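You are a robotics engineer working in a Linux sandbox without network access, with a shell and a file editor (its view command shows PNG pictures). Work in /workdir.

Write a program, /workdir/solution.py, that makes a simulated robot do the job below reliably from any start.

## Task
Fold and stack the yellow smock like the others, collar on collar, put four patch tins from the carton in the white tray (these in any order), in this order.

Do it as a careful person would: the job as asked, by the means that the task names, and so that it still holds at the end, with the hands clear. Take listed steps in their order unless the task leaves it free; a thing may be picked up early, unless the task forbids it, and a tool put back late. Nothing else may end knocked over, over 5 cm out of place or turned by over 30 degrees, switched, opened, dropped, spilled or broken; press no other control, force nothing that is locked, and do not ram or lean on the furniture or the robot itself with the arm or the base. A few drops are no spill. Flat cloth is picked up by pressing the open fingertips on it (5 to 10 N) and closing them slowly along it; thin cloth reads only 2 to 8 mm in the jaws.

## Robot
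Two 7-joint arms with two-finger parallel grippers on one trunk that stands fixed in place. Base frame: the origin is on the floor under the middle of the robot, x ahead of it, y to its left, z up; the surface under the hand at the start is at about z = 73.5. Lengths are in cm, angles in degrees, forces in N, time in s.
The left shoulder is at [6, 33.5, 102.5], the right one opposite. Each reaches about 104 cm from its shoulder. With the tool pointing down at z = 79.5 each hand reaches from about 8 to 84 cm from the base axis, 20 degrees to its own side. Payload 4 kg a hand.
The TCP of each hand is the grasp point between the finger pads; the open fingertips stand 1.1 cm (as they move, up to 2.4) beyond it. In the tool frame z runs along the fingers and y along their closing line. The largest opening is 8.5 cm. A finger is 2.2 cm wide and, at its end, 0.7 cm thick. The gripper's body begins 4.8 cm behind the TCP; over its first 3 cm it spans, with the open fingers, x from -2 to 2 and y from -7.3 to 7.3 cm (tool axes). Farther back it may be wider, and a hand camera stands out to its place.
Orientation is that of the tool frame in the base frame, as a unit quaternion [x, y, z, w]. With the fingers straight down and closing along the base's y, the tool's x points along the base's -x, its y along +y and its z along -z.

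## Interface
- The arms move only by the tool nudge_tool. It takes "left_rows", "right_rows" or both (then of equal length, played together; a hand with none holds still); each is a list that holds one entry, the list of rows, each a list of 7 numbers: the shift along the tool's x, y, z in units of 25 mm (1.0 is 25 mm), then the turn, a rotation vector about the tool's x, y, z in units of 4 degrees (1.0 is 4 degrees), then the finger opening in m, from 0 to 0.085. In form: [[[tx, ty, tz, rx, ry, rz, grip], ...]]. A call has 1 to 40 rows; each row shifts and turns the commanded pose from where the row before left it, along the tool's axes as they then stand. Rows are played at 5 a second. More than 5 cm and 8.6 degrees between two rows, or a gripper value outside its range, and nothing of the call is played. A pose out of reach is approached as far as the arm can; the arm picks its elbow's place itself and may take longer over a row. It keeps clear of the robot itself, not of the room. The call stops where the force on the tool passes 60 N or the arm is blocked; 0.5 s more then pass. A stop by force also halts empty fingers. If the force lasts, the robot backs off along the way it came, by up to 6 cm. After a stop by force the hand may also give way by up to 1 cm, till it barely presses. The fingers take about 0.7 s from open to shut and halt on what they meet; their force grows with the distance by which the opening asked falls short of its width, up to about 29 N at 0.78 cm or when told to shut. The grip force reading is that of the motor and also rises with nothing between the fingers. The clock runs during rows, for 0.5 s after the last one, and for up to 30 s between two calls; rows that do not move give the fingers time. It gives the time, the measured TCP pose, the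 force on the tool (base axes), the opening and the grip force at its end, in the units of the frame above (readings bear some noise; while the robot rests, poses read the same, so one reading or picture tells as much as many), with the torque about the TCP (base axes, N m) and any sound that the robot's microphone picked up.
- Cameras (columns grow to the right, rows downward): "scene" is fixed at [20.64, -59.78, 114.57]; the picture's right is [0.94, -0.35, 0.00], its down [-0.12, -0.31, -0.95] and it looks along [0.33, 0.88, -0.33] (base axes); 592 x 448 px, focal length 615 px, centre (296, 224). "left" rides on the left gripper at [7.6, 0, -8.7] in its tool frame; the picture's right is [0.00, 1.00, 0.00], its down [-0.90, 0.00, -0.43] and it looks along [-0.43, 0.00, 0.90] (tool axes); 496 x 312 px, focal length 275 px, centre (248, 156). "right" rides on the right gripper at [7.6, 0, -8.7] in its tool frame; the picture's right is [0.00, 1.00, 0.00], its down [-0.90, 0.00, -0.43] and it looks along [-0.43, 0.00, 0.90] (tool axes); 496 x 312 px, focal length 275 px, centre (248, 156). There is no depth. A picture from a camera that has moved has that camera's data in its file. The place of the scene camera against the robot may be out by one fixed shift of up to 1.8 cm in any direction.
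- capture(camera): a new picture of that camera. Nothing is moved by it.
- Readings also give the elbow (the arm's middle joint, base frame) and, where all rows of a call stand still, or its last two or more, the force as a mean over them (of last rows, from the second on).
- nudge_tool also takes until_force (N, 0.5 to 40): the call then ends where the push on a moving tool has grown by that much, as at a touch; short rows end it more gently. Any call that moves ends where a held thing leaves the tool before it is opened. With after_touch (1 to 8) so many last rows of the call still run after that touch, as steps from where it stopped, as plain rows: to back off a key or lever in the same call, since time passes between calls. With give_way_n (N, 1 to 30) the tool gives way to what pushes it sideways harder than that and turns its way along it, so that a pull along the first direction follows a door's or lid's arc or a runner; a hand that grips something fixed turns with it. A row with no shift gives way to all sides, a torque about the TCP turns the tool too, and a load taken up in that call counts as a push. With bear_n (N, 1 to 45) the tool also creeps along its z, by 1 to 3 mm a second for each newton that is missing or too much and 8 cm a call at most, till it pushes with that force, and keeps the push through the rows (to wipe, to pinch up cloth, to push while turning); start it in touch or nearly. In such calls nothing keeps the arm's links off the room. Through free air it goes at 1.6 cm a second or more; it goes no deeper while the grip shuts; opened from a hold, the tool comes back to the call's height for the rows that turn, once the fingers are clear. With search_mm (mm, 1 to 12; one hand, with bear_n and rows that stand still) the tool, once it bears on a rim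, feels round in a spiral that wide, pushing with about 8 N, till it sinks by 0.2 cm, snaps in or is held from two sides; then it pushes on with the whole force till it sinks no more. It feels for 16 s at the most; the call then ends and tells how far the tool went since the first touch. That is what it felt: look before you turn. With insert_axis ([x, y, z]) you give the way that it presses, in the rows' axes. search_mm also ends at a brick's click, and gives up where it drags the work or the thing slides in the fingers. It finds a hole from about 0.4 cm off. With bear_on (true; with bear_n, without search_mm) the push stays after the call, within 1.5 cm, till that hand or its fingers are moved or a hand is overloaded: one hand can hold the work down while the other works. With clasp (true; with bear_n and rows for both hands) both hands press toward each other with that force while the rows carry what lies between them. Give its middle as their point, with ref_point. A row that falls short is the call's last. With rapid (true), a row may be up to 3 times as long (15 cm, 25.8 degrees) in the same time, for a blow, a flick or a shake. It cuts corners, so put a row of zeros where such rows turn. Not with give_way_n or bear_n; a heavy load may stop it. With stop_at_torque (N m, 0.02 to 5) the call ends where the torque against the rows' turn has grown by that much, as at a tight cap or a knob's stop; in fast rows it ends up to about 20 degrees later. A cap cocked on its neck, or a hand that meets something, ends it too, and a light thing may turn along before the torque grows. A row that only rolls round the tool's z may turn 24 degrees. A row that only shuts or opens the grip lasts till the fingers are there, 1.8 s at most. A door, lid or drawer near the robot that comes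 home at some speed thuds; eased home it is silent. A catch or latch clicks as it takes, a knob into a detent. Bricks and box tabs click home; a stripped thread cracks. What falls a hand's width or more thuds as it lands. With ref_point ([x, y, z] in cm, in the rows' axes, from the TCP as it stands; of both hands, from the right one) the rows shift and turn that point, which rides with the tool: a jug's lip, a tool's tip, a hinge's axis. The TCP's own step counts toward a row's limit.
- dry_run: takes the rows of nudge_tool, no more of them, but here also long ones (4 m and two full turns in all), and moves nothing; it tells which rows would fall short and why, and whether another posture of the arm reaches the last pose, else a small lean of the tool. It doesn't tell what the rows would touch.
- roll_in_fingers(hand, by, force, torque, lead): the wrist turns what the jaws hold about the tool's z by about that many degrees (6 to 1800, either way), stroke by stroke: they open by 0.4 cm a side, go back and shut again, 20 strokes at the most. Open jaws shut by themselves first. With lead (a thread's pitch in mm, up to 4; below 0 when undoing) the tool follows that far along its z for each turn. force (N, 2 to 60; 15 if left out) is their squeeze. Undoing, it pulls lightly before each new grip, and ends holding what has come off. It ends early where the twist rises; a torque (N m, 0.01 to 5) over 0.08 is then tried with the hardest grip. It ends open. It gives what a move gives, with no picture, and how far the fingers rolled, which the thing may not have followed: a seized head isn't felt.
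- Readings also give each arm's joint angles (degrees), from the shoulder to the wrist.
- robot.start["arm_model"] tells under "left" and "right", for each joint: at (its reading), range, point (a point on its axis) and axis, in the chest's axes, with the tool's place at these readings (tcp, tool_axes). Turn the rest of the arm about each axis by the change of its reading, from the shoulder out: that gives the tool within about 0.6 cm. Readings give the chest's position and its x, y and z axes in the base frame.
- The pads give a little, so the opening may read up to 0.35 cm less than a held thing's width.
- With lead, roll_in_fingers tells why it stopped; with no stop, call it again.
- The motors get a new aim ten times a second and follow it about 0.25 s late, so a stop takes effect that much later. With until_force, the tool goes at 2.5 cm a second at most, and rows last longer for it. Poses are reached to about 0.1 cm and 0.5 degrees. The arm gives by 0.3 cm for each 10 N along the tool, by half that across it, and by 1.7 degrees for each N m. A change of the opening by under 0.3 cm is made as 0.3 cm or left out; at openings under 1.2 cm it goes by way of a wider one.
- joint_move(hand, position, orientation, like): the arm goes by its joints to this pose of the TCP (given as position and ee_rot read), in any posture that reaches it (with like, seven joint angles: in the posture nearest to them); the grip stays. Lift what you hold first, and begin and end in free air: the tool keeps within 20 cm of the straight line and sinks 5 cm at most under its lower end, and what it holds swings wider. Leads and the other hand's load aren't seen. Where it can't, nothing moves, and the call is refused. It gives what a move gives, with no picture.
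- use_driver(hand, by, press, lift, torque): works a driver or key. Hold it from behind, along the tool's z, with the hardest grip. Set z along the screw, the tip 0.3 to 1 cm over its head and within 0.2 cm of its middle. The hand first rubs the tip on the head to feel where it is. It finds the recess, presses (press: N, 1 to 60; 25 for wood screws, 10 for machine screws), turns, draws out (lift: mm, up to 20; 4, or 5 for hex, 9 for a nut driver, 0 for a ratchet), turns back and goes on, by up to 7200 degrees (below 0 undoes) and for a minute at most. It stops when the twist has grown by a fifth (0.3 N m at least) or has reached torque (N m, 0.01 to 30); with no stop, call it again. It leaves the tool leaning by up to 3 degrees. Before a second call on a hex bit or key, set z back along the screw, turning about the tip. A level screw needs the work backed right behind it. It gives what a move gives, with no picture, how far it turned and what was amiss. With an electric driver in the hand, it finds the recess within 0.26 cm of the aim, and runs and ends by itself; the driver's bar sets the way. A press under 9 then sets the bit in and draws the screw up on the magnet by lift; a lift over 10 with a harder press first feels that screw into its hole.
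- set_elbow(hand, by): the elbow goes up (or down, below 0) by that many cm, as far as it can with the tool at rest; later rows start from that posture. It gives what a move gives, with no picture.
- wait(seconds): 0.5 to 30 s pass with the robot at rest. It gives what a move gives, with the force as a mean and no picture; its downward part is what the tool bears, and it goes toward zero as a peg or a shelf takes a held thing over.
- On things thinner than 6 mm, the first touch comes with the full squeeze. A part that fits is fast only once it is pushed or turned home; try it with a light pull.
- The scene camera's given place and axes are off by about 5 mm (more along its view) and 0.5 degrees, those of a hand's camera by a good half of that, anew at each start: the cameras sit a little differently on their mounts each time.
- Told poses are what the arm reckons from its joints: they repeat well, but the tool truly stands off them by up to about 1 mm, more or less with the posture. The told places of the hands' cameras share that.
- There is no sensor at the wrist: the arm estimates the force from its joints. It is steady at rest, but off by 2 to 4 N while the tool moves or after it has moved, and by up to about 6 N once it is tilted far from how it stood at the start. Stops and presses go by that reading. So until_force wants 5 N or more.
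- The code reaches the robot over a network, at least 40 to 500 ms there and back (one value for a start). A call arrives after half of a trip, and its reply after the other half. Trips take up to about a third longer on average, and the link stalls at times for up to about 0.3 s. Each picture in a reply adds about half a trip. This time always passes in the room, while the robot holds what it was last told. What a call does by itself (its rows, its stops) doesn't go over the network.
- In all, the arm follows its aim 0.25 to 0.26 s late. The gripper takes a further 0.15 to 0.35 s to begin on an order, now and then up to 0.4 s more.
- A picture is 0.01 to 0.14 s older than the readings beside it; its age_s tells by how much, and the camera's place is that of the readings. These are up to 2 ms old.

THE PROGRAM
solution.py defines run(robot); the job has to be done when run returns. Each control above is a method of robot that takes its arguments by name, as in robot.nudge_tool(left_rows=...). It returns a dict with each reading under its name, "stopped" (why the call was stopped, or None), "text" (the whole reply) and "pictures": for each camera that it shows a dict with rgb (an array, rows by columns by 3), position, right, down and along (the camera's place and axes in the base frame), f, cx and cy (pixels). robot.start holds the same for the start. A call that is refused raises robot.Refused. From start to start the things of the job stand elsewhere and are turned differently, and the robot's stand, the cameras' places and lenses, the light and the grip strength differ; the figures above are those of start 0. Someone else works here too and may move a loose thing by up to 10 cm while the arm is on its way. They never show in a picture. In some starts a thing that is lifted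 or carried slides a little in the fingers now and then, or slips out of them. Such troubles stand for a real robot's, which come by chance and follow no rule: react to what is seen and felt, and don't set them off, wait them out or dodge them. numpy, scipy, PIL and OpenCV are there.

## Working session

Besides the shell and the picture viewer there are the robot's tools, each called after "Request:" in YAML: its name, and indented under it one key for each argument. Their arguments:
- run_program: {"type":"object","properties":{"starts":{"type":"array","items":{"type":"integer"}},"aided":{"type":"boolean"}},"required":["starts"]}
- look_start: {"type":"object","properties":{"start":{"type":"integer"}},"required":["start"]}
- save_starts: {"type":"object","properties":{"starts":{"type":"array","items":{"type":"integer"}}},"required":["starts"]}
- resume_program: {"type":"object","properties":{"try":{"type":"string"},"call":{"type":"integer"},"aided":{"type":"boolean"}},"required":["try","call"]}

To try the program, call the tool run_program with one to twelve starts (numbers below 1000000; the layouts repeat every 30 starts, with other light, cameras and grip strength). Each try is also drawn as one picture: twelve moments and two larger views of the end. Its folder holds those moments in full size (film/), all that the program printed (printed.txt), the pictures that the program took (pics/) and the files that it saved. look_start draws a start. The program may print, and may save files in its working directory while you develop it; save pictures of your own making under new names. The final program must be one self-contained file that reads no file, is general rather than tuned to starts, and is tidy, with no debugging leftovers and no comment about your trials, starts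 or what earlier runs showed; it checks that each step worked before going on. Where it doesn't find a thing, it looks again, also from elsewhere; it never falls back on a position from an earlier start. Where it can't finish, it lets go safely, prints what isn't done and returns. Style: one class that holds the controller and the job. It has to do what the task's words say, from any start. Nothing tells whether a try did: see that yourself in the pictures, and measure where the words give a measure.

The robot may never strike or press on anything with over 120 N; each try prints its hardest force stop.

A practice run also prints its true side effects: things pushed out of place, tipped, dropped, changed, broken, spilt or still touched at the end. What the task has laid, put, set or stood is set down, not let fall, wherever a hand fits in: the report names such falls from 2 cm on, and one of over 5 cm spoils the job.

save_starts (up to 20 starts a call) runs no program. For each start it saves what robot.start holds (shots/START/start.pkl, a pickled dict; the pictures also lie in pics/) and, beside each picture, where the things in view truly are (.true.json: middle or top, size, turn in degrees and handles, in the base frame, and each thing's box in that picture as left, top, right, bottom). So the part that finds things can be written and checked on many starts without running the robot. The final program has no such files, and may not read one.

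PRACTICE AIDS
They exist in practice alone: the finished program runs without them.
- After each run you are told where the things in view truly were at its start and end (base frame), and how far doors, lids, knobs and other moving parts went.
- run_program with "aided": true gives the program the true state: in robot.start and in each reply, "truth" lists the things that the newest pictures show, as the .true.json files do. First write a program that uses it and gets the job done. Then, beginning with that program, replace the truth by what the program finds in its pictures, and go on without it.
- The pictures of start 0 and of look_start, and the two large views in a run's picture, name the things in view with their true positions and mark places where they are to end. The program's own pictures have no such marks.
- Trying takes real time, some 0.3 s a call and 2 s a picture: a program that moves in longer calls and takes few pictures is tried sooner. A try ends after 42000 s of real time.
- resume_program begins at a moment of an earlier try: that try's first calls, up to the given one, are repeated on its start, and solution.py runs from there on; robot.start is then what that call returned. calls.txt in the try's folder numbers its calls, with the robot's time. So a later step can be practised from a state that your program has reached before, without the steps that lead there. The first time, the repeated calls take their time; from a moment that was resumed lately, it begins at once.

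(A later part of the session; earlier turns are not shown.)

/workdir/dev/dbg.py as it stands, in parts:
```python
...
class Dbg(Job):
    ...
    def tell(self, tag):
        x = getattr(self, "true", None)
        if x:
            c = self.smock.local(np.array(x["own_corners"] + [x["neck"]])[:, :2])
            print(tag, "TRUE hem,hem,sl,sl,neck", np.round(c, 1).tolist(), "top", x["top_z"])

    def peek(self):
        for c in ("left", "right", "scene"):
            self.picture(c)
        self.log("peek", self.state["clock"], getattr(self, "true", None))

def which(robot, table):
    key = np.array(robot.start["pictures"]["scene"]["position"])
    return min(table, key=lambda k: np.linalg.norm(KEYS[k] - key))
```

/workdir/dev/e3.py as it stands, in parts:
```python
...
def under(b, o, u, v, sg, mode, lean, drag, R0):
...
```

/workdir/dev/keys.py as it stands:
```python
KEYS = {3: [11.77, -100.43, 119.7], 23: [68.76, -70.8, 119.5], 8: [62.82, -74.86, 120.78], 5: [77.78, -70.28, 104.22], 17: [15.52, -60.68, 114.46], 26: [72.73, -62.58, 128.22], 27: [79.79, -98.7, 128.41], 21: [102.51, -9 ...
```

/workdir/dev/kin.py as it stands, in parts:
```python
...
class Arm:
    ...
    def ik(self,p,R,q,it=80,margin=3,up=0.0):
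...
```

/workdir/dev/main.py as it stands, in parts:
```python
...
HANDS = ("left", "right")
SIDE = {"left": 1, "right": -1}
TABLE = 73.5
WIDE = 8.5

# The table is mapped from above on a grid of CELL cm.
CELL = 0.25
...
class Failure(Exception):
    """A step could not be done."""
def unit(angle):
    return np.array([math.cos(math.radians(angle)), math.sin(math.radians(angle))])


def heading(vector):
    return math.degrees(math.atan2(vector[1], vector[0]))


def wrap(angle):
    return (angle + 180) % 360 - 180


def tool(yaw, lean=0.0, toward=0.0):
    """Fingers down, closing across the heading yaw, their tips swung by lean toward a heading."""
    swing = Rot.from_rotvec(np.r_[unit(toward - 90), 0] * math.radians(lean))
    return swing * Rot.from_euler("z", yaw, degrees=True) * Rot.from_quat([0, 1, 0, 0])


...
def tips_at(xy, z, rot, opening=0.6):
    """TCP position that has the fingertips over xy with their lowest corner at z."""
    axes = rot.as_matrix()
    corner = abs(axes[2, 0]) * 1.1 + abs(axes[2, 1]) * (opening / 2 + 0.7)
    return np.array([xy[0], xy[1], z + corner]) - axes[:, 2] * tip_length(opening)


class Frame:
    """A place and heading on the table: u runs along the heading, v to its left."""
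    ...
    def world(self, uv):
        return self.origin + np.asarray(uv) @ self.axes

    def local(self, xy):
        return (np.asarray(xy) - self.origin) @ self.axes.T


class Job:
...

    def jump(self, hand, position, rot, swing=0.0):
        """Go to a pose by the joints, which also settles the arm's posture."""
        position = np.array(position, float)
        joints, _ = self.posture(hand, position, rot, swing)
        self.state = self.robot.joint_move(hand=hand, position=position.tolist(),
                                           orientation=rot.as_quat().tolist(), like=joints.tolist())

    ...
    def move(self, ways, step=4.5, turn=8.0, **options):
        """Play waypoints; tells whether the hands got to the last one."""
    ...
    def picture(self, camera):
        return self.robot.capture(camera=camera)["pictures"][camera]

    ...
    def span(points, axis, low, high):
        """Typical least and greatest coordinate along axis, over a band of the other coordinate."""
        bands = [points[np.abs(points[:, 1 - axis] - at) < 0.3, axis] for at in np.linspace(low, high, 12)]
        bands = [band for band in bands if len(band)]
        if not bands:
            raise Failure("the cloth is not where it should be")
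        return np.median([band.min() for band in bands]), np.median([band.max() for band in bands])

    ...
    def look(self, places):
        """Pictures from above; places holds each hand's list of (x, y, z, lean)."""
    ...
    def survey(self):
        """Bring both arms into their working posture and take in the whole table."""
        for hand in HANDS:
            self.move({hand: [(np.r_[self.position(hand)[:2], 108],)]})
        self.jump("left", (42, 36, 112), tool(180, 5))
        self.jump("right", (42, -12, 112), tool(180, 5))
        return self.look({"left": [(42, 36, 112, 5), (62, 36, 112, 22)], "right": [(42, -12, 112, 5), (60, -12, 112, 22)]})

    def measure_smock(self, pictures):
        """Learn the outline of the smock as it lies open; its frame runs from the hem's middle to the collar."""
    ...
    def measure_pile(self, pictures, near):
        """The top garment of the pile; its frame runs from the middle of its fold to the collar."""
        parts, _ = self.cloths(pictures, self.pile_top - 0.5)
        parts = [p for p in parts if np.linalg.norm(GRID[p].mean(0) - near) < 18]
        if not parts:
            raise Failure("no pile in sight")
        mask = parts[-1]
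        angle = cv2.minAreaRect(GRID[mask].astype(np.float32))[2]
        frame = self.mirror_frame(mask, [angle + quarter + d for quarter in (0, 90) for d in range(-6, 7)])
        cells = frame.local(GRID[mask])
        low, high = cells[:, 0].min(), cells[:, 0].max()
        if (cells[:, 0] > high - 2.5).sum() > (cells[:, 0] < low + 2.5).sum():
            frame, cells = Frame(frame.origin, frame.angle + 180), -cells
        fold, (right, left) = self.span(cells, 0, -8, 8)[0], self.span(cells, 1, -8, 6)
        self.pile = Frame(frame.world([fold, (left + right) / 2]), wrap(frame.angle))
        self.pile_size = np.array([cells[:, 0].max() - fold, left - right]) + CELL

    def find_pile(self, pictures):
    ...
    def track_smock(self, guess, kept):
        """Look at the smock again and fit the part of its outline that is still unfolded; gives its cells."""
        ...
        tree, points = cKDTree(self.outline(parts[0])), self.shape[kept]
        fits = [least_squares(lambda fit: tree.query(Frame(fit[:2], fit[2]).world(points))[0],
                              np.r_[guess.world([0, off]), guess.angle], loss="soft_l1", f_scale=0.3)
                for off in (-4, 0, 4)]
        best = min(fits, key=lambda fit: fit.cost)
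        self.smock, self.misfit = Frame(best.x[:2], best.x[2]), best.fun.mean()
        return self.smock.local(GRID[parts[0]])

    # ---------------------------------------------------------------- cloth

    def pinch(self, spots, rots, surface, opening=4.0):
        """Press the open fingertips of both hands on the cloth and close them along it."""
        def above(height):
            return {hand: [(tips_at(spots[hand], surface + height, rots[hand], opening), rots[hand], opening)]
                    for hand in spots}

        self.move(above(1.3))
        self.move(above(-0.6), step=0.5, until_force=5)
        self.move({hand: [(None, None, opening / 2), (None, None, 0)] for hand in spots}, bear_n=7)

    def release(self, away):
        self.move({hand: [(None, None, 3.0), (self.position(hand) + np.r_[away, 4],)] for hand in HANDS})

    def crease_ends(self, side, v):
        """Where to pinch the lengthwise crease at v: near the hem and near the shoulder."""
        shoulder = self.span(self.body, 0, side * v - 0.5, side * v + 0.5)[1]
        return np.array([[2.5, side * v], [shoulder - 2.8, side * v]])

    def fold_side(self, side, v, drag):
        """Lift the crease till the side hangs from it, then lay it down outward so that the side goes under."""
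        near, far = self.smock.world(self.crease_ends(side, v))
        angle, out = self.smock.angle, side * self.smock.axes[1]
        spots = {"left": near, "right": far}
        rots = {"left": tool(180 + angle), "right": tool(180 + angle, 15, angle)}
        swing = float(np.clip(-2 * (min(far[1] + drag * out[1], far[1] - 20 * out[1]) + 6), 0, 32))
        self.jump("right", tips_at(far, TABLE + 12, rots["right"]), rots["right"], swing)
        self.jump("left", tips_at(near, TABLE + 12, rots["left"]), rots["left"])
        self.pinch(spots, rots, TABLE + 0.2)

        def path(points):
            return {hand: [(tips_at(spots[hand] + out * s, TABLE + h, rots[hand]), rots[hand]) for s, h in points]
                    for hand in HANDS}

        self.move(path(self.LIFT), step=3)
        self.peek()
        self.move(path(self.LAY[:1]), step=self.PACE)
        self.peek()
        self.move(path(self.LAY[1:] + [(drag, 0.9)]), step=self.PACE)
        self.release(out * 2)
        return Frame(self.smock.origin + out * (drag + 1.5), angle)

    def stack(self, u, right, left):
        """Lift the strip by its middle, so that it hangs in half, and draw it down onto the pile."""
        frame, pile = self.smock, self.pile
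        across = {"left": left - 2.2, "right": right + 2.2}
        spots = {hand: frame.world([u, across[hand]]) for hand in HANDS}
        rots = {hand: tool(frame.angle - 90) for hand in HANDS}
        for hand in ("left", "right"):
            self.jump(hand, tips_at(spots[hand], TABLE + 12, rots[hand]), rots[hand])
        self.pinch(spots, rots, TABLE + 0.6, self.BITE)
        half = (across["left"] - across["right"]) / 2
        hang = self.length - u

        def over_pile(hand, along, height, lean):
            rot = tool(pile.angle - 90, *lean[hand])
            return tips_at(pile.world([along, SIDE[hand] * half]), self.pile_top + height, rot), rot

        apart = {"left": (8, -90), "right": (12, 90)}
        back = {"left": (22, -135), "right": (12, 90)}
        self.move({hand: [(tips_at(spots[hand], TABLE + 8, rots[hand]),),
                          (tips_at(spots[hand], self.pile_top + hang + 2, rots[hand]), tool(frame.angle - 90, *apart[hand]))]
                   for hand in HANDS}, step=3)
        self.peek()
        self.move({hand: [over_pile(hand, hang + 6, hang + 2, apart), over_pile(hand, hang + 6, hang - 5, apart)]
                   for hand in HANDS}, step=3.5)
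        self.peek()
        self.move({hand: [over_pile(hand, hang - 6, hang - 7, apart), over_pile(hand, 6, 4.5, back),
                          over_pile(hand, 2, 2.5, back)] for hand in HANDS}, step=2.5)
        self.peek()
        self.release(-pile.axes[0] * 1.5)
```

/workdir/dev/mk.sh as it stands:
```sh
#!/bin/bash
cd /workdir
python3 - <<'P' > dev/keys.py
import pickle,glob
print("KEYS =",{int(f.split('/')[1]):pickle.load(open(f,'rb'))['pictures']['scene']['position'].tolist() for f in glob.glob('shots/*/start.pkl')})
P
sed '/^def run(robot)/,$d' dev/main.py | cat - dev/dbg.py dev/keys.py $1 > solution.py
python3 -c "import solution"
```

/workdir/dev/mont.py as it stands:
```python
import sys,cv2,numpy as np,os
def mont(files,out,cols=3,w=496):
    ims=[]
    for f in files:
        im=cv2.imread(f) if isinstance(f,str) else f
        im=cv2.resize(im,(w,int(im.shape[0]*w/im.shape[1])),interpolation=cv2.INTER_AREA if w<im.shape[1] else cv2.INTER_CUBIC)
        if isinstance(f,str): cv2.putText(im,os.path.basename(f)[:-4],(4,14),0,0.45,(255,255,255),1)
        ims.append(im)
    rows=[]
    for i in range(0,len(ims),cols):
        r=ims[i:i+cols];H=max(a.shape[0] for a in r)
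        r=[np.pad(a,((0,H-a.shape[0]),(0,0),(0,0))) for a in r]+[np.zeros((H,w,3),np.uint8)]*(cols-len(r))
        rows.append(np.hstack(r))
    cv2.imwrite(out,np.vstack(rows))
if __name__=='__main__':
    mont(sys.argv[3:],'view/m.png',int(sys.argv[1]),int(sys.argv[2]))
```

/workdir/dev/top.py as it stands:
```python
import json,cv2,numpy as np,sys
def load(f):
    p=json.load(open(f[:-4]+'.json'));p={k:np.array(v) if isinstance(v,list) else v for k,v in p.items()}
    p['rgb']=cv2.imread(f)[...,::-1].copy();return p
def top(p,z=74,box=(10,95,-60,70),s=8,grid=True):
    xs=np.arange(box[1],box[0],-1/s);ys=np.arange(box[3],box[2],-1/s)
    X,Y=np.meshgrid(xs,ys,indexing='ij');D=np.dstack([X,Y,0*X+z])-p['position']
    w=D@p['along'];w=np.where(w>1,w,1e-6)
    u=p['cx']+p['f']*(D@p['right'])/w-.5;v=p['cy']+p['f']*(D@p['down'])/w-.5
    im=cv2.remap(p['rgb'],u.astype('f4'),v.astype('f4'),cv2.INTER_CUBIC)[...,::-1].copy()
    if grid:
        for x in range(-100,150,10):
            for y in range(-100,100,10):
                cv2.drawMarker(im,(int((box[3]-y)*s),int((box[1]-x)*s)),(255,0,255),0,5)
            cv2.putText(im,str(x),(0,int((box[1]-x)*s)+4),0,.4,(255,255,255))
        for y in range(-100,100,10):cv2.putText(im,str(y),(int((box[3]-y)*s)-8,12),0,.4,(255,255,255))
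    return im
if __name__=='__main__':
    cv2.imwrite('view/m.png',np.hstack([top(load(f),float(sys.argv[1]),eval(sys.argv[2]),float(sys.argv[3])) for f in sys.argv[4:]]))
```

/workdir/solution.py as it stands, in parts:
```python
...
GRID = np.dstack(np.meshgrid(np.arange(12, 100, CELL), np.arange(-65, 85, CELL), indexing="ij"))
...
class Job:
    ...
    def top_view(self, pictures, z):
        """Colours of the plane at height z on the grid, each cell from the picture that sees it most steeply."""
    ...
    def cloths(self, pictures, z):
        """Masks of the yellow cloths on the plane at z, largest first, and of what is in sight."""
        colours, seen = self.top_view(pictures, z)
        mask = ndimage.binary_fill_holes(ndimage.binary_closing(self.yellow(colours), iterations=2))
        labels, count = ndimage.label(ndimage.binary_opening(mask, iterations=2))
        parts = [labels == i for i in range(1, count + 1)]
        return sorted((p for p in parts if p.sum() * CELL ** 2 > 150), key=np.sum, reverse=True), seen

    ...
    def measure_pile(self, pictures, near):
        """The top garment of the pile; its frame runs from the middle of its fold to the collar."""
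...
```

```bash
cd /workdir; python3 - <<'P'
s=open('dev/main.py').read()
a=s.index("    # ---------------------------------------------------------------- cloth")
s=s[:a]+'''    # ---------------------------------------------------------------- cloth

    def pinch(self, spots, rots, surface, opening=4.0, force=7):
        """Press the open fingertips of both hands on the cloth and close them along it."""
        def above(height):
            return {hand: [(tips_at(spots[hand], surface + height, rots[hand], opening), rots[hand], opening)]
                    for hand in spots}

        self.move(above(1.3))
        self.move(above(-0.6), step=0.5, until_force=5)
        self.move({hand: [(None, None, opening / 2), (None, None, 0)] for hand in spots}, bear_n=force)

    def carry(self, rots, stations, step=2.5):
        """Take the held cloth through stations: (turn since the pinch, each hand's fingertips)."""
        return self.move({hand: [self.pose(hand, tips[hand], Rot.from_euler("z", turn, degrees=True) * rots[hand])
                                 for turn, tips in stations] for hand in HANDS}, step=step)

    def release(self, away, opening=3.0, rise=4.0):
        self.move({hand: [(None, None, opening), (self.position(hand) + np.r_[away, rise],)] for hand in HANDS})

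    def crease_ends(self, side, v):
        """Where to pinch the lengthwise crease at v: near the hem and near the shoulder."""
        shoulder = self.span(self.body, 0, side * v - 0.5, side * v + 0.5)[1]
        return np.array([[2.5, side * v], [shoulder - 2.8, side * v]])

    def fold_side(self, side, v, goal=None):
        """Lift the crease till the side hangs from it, then draw it down outward so that the side goes under."""
        ends = dict(zip(HANDS, self.crease_ends(side, v)))
        start = self.smock
        laid = goal or Frame(start.world([0, side * self.PATH[-1][0]]), start.angle)
        turn = (laid.angle - start.angle) % 360
        spots = {hand: start.world(ends[hand]) for hand in HANDS}
        far = max(HANDS, key=lambda hand: spots[hand][0])
        ahead = heading(spots[far] - sum(spots.values()) / 2)
        rots = {"left": tool(180 + start.angle), "right": tool(180 + ahead)}
        rots[far] = lean(15, ahead) * rots[far]
        rots = {hand: self.pose(hand, np.r_[spots[hand], TABLE], rots[hand], ahead)[1] for hand in HANDS}
        lowest = min(laid.world(ends["right"])[1], spots["right"][1] - 10)
        swing = {"left": 0, "right": float(np.clip(-2 * (lowest + 6), 0, 32))}
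        for hand in sorted(HANDS, key=lambda hand: hand != far):
            self.jump(hand, *self.pose(hand, np.r_[spots[hand], TABLE + 12], rots[hand]), swing[hand])
        self.pinch(spots, rots, TABLE + 0.2)

        def station(frame, out, height, hem=1.0):
            heights = {"left": max(height * hem, 0.9), "right": height}
            return frame.angle - start.angle, {hand: np.r_[frame.world(ends[hand] + [0, side * out]), TABLE + heights[hand]]
                                               for hand in HANDS}

        drag = self.PATH[-1][0]
        lay = [station(laid, out - drag, height, self.HEM) for out, height in self.PATH]
        if goal:
            middle = sum(ends.values()) / 2
            hub = np.array([43, laid.world(middle - [0, side * 38])[1]])
            way = [station(start, -1, 3)]
            for part in np.linspace(0, 1, 9):
                angle = start.angle + turn * part
                here = hub + (start.world(middle - [0, side * 12]) - hub) * (1 - part) * [0.3, 1]
                way.append(station(Frame(here - middle @ Frame([0, 0], angle).axes, angle), 0, 41))
            self.carry(rots, way, 4)
            self.peek()
            self.carry(rots, [station(laid, out - drag, height) for out, height in ((-31, 37), (-22, 31), (-14, 23))] + lay[:1], 3)
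        else:
            self.carry(rots, [station(start, -1, 3), lay[0]], 3)
        self.peek()
        self.carry(rots, lay[1:])
        self.release(side * laid.axes[1] * 2)
        return laid

    def stack(self, u, right, left):
        """Lift the strip by its middle, so that it hangs in half, and draw it down onto the pile."""
        frame, pile = self.smock, self.pile
        across = {"left": left - self.INSET, "right": right + self.INSET}
        spots = {hand: frame.world([u, across[hand]]) for hand in HANDS}
        rots = {"left": tool(frame.angle - 90, 10, frame.angle - 90), "right": tool(frame.angle - 90, 18, frame.angle + 90)}
        rots = {hand: self.pose(hand, np.r_[spots[hand], TABLE], rots[hand], frame.angle - 90)[1] for hand in HANDS}
        for hand in HANDS:
            self.jump(hand, *self.pose(hand, np.r_[spots[hand], TABLE + 12], rots[hand]))
        self.pinch(spots, rots, TABLE + 0.6, self.BITE, self.FORCE)
        print("held", [self.state[h + "_opening"] for h in HANDS])
        half = (across["left"] - across["right"]) / 2
        ridge = self.BITE / 2 - 0.3
        hang = u - ridge

        def lifted(height):
            return 0, {hand: np.r_[spots[hand], height] for hand in HANDS}

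        def over(along, height):
            return pile.angle - frame.angle, {hand: np.r_[pile.world([along, SIDE[hand] * half]), self.pile_top + height]
                                              for hand in HANDS}

        self.carry(rots, [lifted(TABLE + 8), lifted(self.pile_top + hang)], 3)
        self.peek()
        self.carry(rots, [over(37, hang + 0.5), over(32, hang - 2)], 3.5)
        self.peek()
        self.carry(rots, [over(24, hang - 3), over(16, hang - 6)])
        self.peek()
        self.carry(rots, [over(ridge + 6.5, 9.5), over(ridge + 2, 4.5), over(ridge, 2.2)])
        self.peek()
        self.release(-pile.axes[0] * 1.5, 4.0, 6.0)
'''
s=s.replace('''def tool(yaw, lean=0.0, toward=0.0):
    """Fingers down, closing across the heading yaw, their tips swung by lean toward a heading."""
    swing = Rot.from_rotvec(np.r_[unit(toward - 90), 0] * math.radians(lean))
    return swing * Rot.from_euler("z", yaw, degrees=True) * Rot.from_quat([0, 1, 0, 0])
''','''def lean(angle, toward):
    """The rotation that swings downward fingertips by an angle toward a heading."""
    return Rot.from_rotvec(np.r_[unit(toward - 90), 0] * math.radians(angle))


def tool(yaw, angle=0.0, toward=0.0):
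    """Fingers down, closing across the heading yaw, and leaning if asked."""
    return lean(angle, toward) * Rot.from_euler("z", yaw, degrees=True) * Rot.from_quat([0, 1, 0, 0])
''')
s=s.replace('''    def jump(self, hand''','''    def pose(self, hand, tips, rot, toward=None):
        """The pose that has the shut fingertips at a place, leaning further only as the arm's reach needs."""
        shoulder = self.chest + self.model[hand]["point"][1]
        toward = heading(tips - shoulder) if toward is None else toward
        for angle in sorted(range(-55, 56), key=abs):
            leaning = lean(angle, toward) * rot
            position = tips_at(tips, tips[2], leaning)
            if 29 <= np.linalg.norm(position - leaning.apply([0, 0, WRIST]) - shoulder) <= 71:
                return position, leaning
        raise Failure("a place is out of the %s hand's reach" % hand)

    def jump(self, hand''')
s=s.replace("WIDE = 8.5\n","WIDE = 8.5\nWRIST = 31.0\n")
open('dev/main.py','w').write(s)
d=open('dev/dbg.py').read()
d=d.replace('''        for c in ("left", "right", "scene"):
            self.picture(c)
''','''        self.picture("scene")
''')
open('dev/dbg.py','w').write(d)
P
cat > dev/h2.py <<'P'
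PA = ([(-9,17), (-7.5,14), (-1.5,11.5), (3.5,7), (6.5,3.5), (8,0.9)], 0.6)
PB = ([(-22,17), (-12,12), (-3,8), (3.5,4), (8,0.9)], 0.8)
PC = ([(-13,17), (-10,13.5), (-3,10.5), (3,6), (8,0.9)], 0.65)
VAR = {1: (PA, 7, 2.2, 7), 2: (PB, 7, 4.5, 7), 12: (PC, 8.5, 4.5, 7), 13: (PA, 6, 4, 10), 16: (PB, 8.5, 3, 10), 25: (PC, 7, 5.5, 10),
       26: (PA, 7, 4, 10), 18: (PB, 6, 3, 7), 3: (PA, 7, 3.5, 7), 8: (PC, 8.5, 4, 7), 22: (PC, 6, 4.5, 7), 27: (PA, 7, 4.5, 10)}
def run(robot):
    j = Dbg(robot)
    (j.PATH, j.HEM), j.BITE, j.INSET, j.FORCE = VAR[which(robot, VAR)]
    p = j.survey()
    j.measure_smock(p["right"] + p["left"])
    j.find_pile(p["left"])
    print("pile", j.pile.origin.round(1), round(j.pile.angle), j.pile_size.round(1), round(j.pile_top, 1))
    W = min(j.pile_size[1], 22.4) + 0.3
    side, goal = 1, None
    if abs(j.smock.angle) > 90:
        side = -1
        goal = Frame([25.5, max(-34, j.smock.world([25, 0])[1] - 20) + W / 2], 0)
        goal.angle = j.smock.angle + (0 - j.smock.angle) % 360
    g = j.fold_side(side, W / 2 + 0.2, goal)
    g = Frame(g.origin, wrap(g.angle))
    cells = j.track_smock(g, side * j.shape[:, 1] < W / 2 - 3)
    e = [j.span(cells * [1, side], 1, a, a + 8)[1] for a in (2, 18, 34)]
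    print("fold1 v", round(W / 2 + .2, 1), "edge", np.round(e, 1), "shift", g.local(j.smock.origin).round(1), round(j.smock.angle - g.angle, 1), "fit", round(j.misfit, 2)); j.tell("f1")
    v = W - np.mean(e) + 0.2
    g = j.fold_side(-side, v)
    cells = j.track_smock(g, np.abs(j.shape[:, 1]) < 8)
    e = np.array([j.span(cells, 1, a, a + 8) for a in (2, 18, 34)])
    print("fold2 v", round(v, 1), "edges", e.round(1).tolist(), "shift", g.local(j.smock.origin).round(1), round(j.smock.angle - g.angle, 1), "fit", round(j.misfit, 2)); j.tell("f2")
    j.stack(24.0, *e[1])
    c = j.pile.world([12, 0])
    j.move({"left": [(j.position("left") + [0, 0, 8],), ((c[0] + 5, c[1] + 12, 110), tool(225, 5), WIDE)], "right": [(j.position("right") + [0, 0, 8],), ((45, c[1] - 35, 100), tool(270, 10, 90), WIDE)]})
    j.look({"left": [(c[0] + 5, c[1], 113, 12)]})
    j.move({"right": [((c[0], c[1] - 24, 88), tool(270, 50, 90))]})
    j.picture("right"); j.picture("scene")
    j.smock = j.pile; j.tell("end")
P
dev/mk.sh dev/h2.py
python3 - <<'P'
import sys,glob;sys.path[:0]=['/workdir','/workdir/dev']
import solution as S,pickle,numpy as np,cv2
from top import load
class R: start=pickle.load(open('/workdir/shots/1/start.pkl','rb'))
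fs=sorted(glob.glob('/workdir/runs/008_start1/pics/*left.png'));print(fs[:7])
from mont import mont
mont(fs[1:7],'/workdir/view/m.png',3,496)
P
```

```text
['/workdir/runs/008_start1/pics/000_left.png', '/workdir/runs/008_start1/pics/008_left.png', '/workdir/runs/008_start1/pics/011_left.png', '/workdir/runs/008_start1/pics/015_left.png', '/workdir/runs/008_start1/pics/017_left.png', '/workdir/runs/008_start1/pics/019_left.png', '/workdir/runs/008_start1/pics/029_left.png']
```

View /workdir/view/m.png

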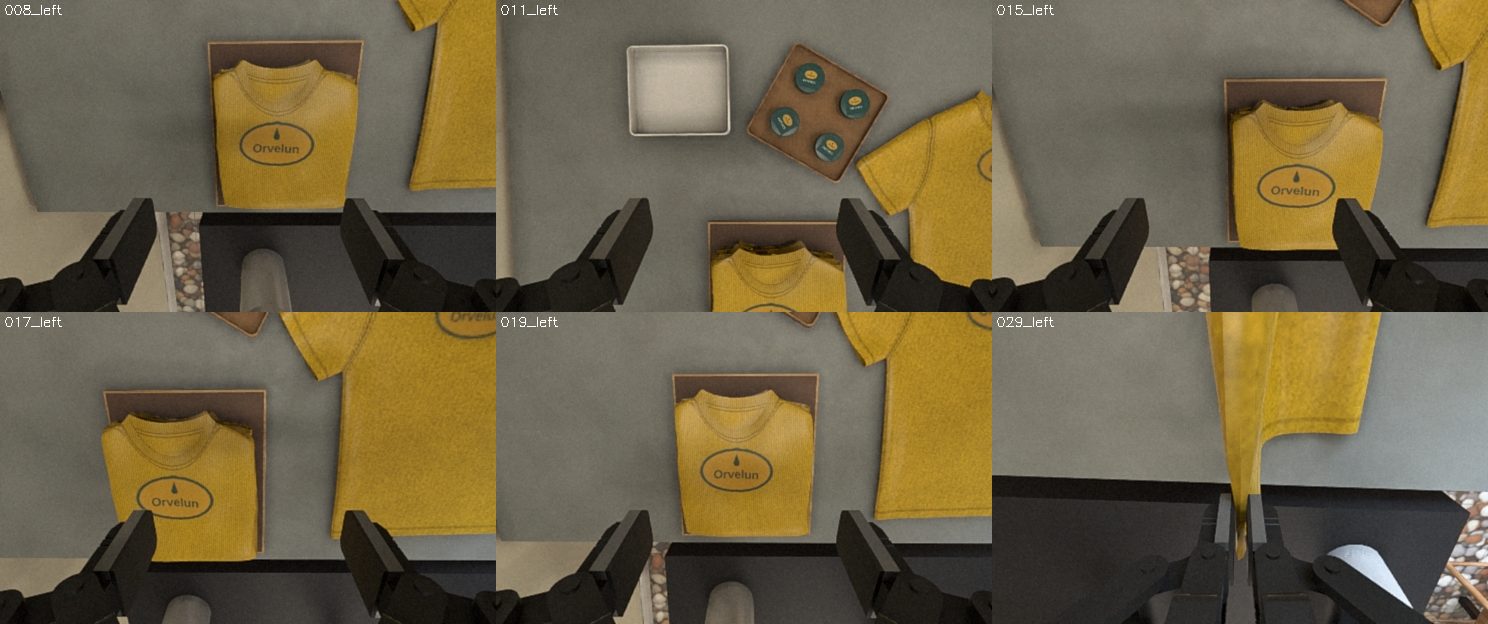

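```bash
cd /workdir; cat > dev/t_pile.py <<'P'
import sys,glob;sys.path[:0]=['/workdir','/workdir/dev']
import solution as S,pickle,numpy as np,cv2
from top import load
from mont import mont
LAY=pickle.load(open('dev/lay.pkl','rb'))
ims=[]
for d in sorted(glob.glob('runs/00[78]_*')):
    s=int(d.split('start')[1])%30
    class R: start=pickle.load(open(f'shots/{s}/start.pkl','rb'))
    j=S.Job(R); p=LAY[s]['pile']
    f=sorted(glob.glob(d+'/pics/*left.png'))[5]
    pic=load(f); j.pile_top=80.5
    try: j.measure_pile([pic],np.array(p['centre'][:2]))
    except Exception as e: print(d,e);continue
    print(d,(j.pile.world([12.85,0])-p['centre'][:2]).round(1),round(j.pile.angle-p['yaw']-90,1),j.pile_size.round(1))
    col,_=j.top_view([pic],80.0); m=[q for q in j.cloths([pic],80.0)[0] if np.linalg.norm(S.GRID[q].mean(0)-p['centre'][:2])<18][-1]
    r,c=[int(v) for v in np.argwhere(m).mean(0)]
    im=np.clip(col,0,255).astype('u1')[...,::-1].copy(); e=m&~S.ndimage.binary_erosion(m); im[e]=(255,0,0)
    ims.append(im[max(0,r-70):r+70,c-70:c+70][::-1,::-1].copy())
mont(ims,'view/m.png',6,250)
P
python3 dev/t_pile.py
```

```text
runs/007_start12 [0.8 0.3] -0.4 [24.8 22.1]
runs/007_start2 [ 0.1 -1.8] -90.4 [22.3 23.8]
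runs/007_start25 [0.7 0.4] -0.2 [24.5 21.9]
runs/007_start8 [1.2 0.4] 0.8 [24.4 21.8]
runs/008_start1 [-0.3  2. ] 89.0 [22.  23.3]
runs/008_start12 [0.8 0.2] -0.4 [24.7 22.1]
runs/008_start13 [0.3 0.4] 0.9 [24.7 21.8]
runs/008_start16 [1.  0.1] 0.3 [24.5 21.8]
runs/008_start2 [0.9 0.2] -0.1 [25.  22.2]
runs/008_start25 [0.8 0.3] -0.2 [24.4 21.9]
runs/008_start26 [0.7 0.2] 1.1 [24.6 21.9]
runs/008_start7 [0.8 0.2] 1.2 [24.7 21.9]
```

View /workdir/view/m.png

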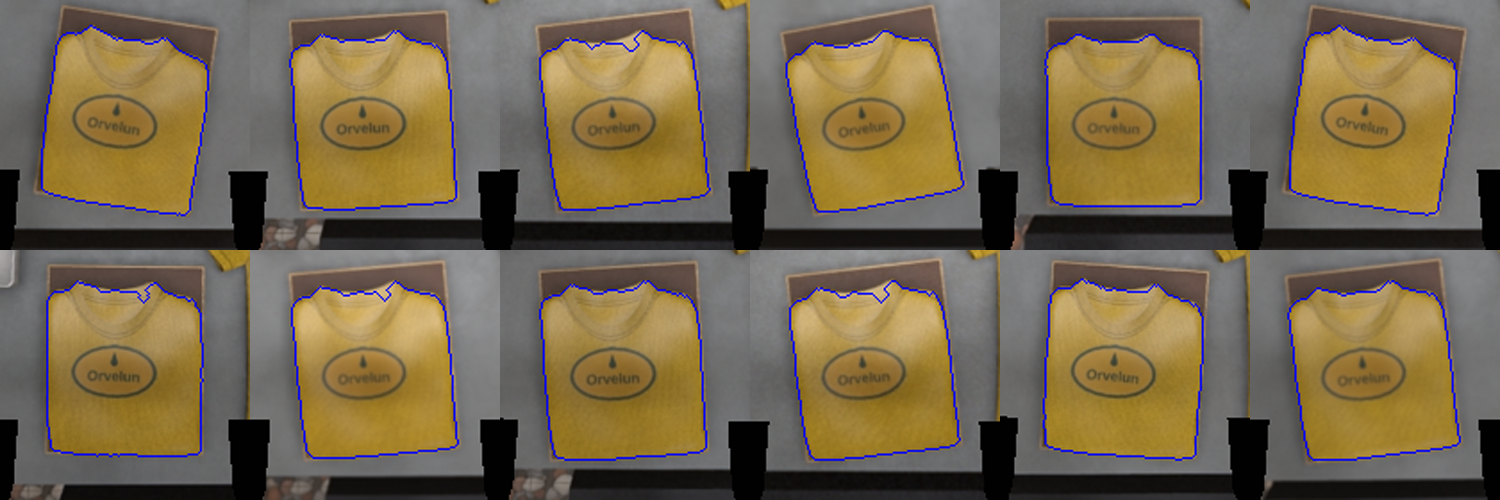

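```bash
cd /workdir; python3 - <<'P'
s=open('dev/main.py').read()
a=s.index("        angle = cv2.minAreaRect(GRID[mask]");b=s.index("        fold, (right, left) = self.span(cells, 0, -8, 8)")
s=s[:a]+'''        middle, _, angle = cv2.minAreaRect(GRID[mask].astype(np.float32))

        def fullness(frame):
            along, across = frame.local(GRID[mask]).T
            return (along > along.max() - 2).sum() / np.ptp(across)

        frame = min((Frame(middle, angle + quarter) for quarter in (0, 90, 180, 270)), key=fullness)
        cells = frame.local(GRID[mask])
'''+s[b:]
open('dev/main.py','w').write(s)
P
dev/mk.sh dev/h2.py; python3 dev/t_pile.py
cat > dev/fake.py <<'P'
# kinematic stand-in: follows rows exactly, tracks joints by IK, reports misses
import sys;sys.path[:0]=['/workdir','/workdir/dev']
import pickle,numpy as np
from scipy.spatial.transform import Rotation as Rot
from kin import Arm
class Fake:
    def __init__(s,n):
        s.start=pickle.load(open(f'/workdir/shots/{n}/start.pkl','rb')); s.st=dict(s.start); s.st.update(stopped=None,text='')
        s.arm={h:Arm(s.start['arm_model'][h],np.array(s.start['chest position'])) for h in('left','right')}
        s.notes=[];s.rows=0;s.minclear=99;s.tag=''
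    def put(s,h,p,R,q=None):
        q,e=s.arm[h].ik(p,R,s.st[h+'_joint angles'] if q is None else q,margin=1)
        if e>0.3: s.notes.append((s.tag,h,np.round(p).tolist(),round(e,1),np.round(q).astype(int).tolist()))
        s.st[h+'_position']=list(p);s.st[h+'_ee_rot']=R.as_quat().tolist();s.st[h+'_joint angles']=q.tolist()
    def joint_move(s,hand,position,orientation,like):
        s.put(hand,np.array(position),Rot.from_quat(orientation),like);return dict(s.st)
    def nudge_tool(s,left_rows=None,right_rows=None,**k):
        n=len((left_rows or right_rows)[0]);s.rows+=n
        for i in range(n):
            for h,r in(('left',left_rows),('right',right_rows)):
                if r:
                    w=np.array(r[0][i]);R=Rot.from_quat(s.st[h+'_ee_rot'])
                    s.put(h,s.st[h+'_position']+R.apply(w[:3]*2.5),R*Rot.from_rotvec(np.radians(w[3:6]*4)))
        return dict(s.st)
    def capture(s,camera): return {'pictures':s.start['pictures']}
P
cat > dev/t_fake.py <<'P'
from fake import *
import solution as S
LAY=pickle.load(open('/workdir/dev/lay.pkl','rb'))
for n in map(int,sys.argv[1:]):
    r=Fake(n);j=S.Dbg(r);j.log=lambda*a:0;L=LAY[n]
    (j.PATH,j.HEM),j.BITE,j.INSET,j.FORCE=S.PB,7,4.5,7
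    j.survey();j.smock=S.Frame(L['hem'],L['ang']);j.body=np.array([[u,v] for u in(0,46.3) for v in np.arange(-13,13,.1)])
    a=L['pile']['yaw']+90;j.pile=S.Frame(L['pile']['centre'][:2]-S.unit(a)*12,a);j.pile_top=80.5
    side,goal=1,None
    if abs(j.smock.angle)>90: side=-1;goal=S.Frame([25.5,max(-34,j.smock.world([25,0])[1]-20)+11.3],0)
    r.tag='f1';j.smock=j.fold_side(side,11.5,goal);j.look({'left':[(42,j.smock.origin[1]+42,108,5)]})
    r.tag='f2';j.smock=j.fold_side(-side,11.5);r.tag='st';j.stack(24,-11.4,11.4)
    print(n,r.rows,len(r.notes),r.notes[:1],r.notes[-1:])
P
cd dev; python3 t_fake.py 0 2 12 18 20 3 8 24 27 | grep -v held
```

```text
runs/007_start12 [0.8 0.3] -0.6 [24.7 22. ]
runs/007_start2 [1.  0.2] -0.3 [24.9 22.2]
runs/007_start25 [0.7 0.4] -0.5 [24.4 21.9]
runs/007_start8 [1.2 0.4] 0.3 [24.4 21.8]
runs/008_start1 [ 1.1 -0.1] -1.0 [24.2 21.8]
runs/008_start12 [0.8 0.2] -0.7 [24.7 22.1]
runs/008_start13 [0.2 0.4] 1.0 [24.8 21.8]
runs/008_start16 [1.  0.1] 0.2 [24.5 21.8]
runs/008_start2 [0.9 0.2] -0.3 [25.  22.2]
runs/008_start25 [0.7 0.4] -0.4 [24.4 21.9]
runs/008_start26 [0.7 0.2] 0.2 [24.5 21.9]
runs/008_start7 [0.9 0.2] 0.5 [24.6 22. ]
0 152 0 [] []
2 149 0 [] []
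12 150 0 [] []
18 151 0 [] []
20 151 0 [] []
3 197 0 [] []
8 199 0 [] []
24 199 0 [] []
27 198 0 [] []
```

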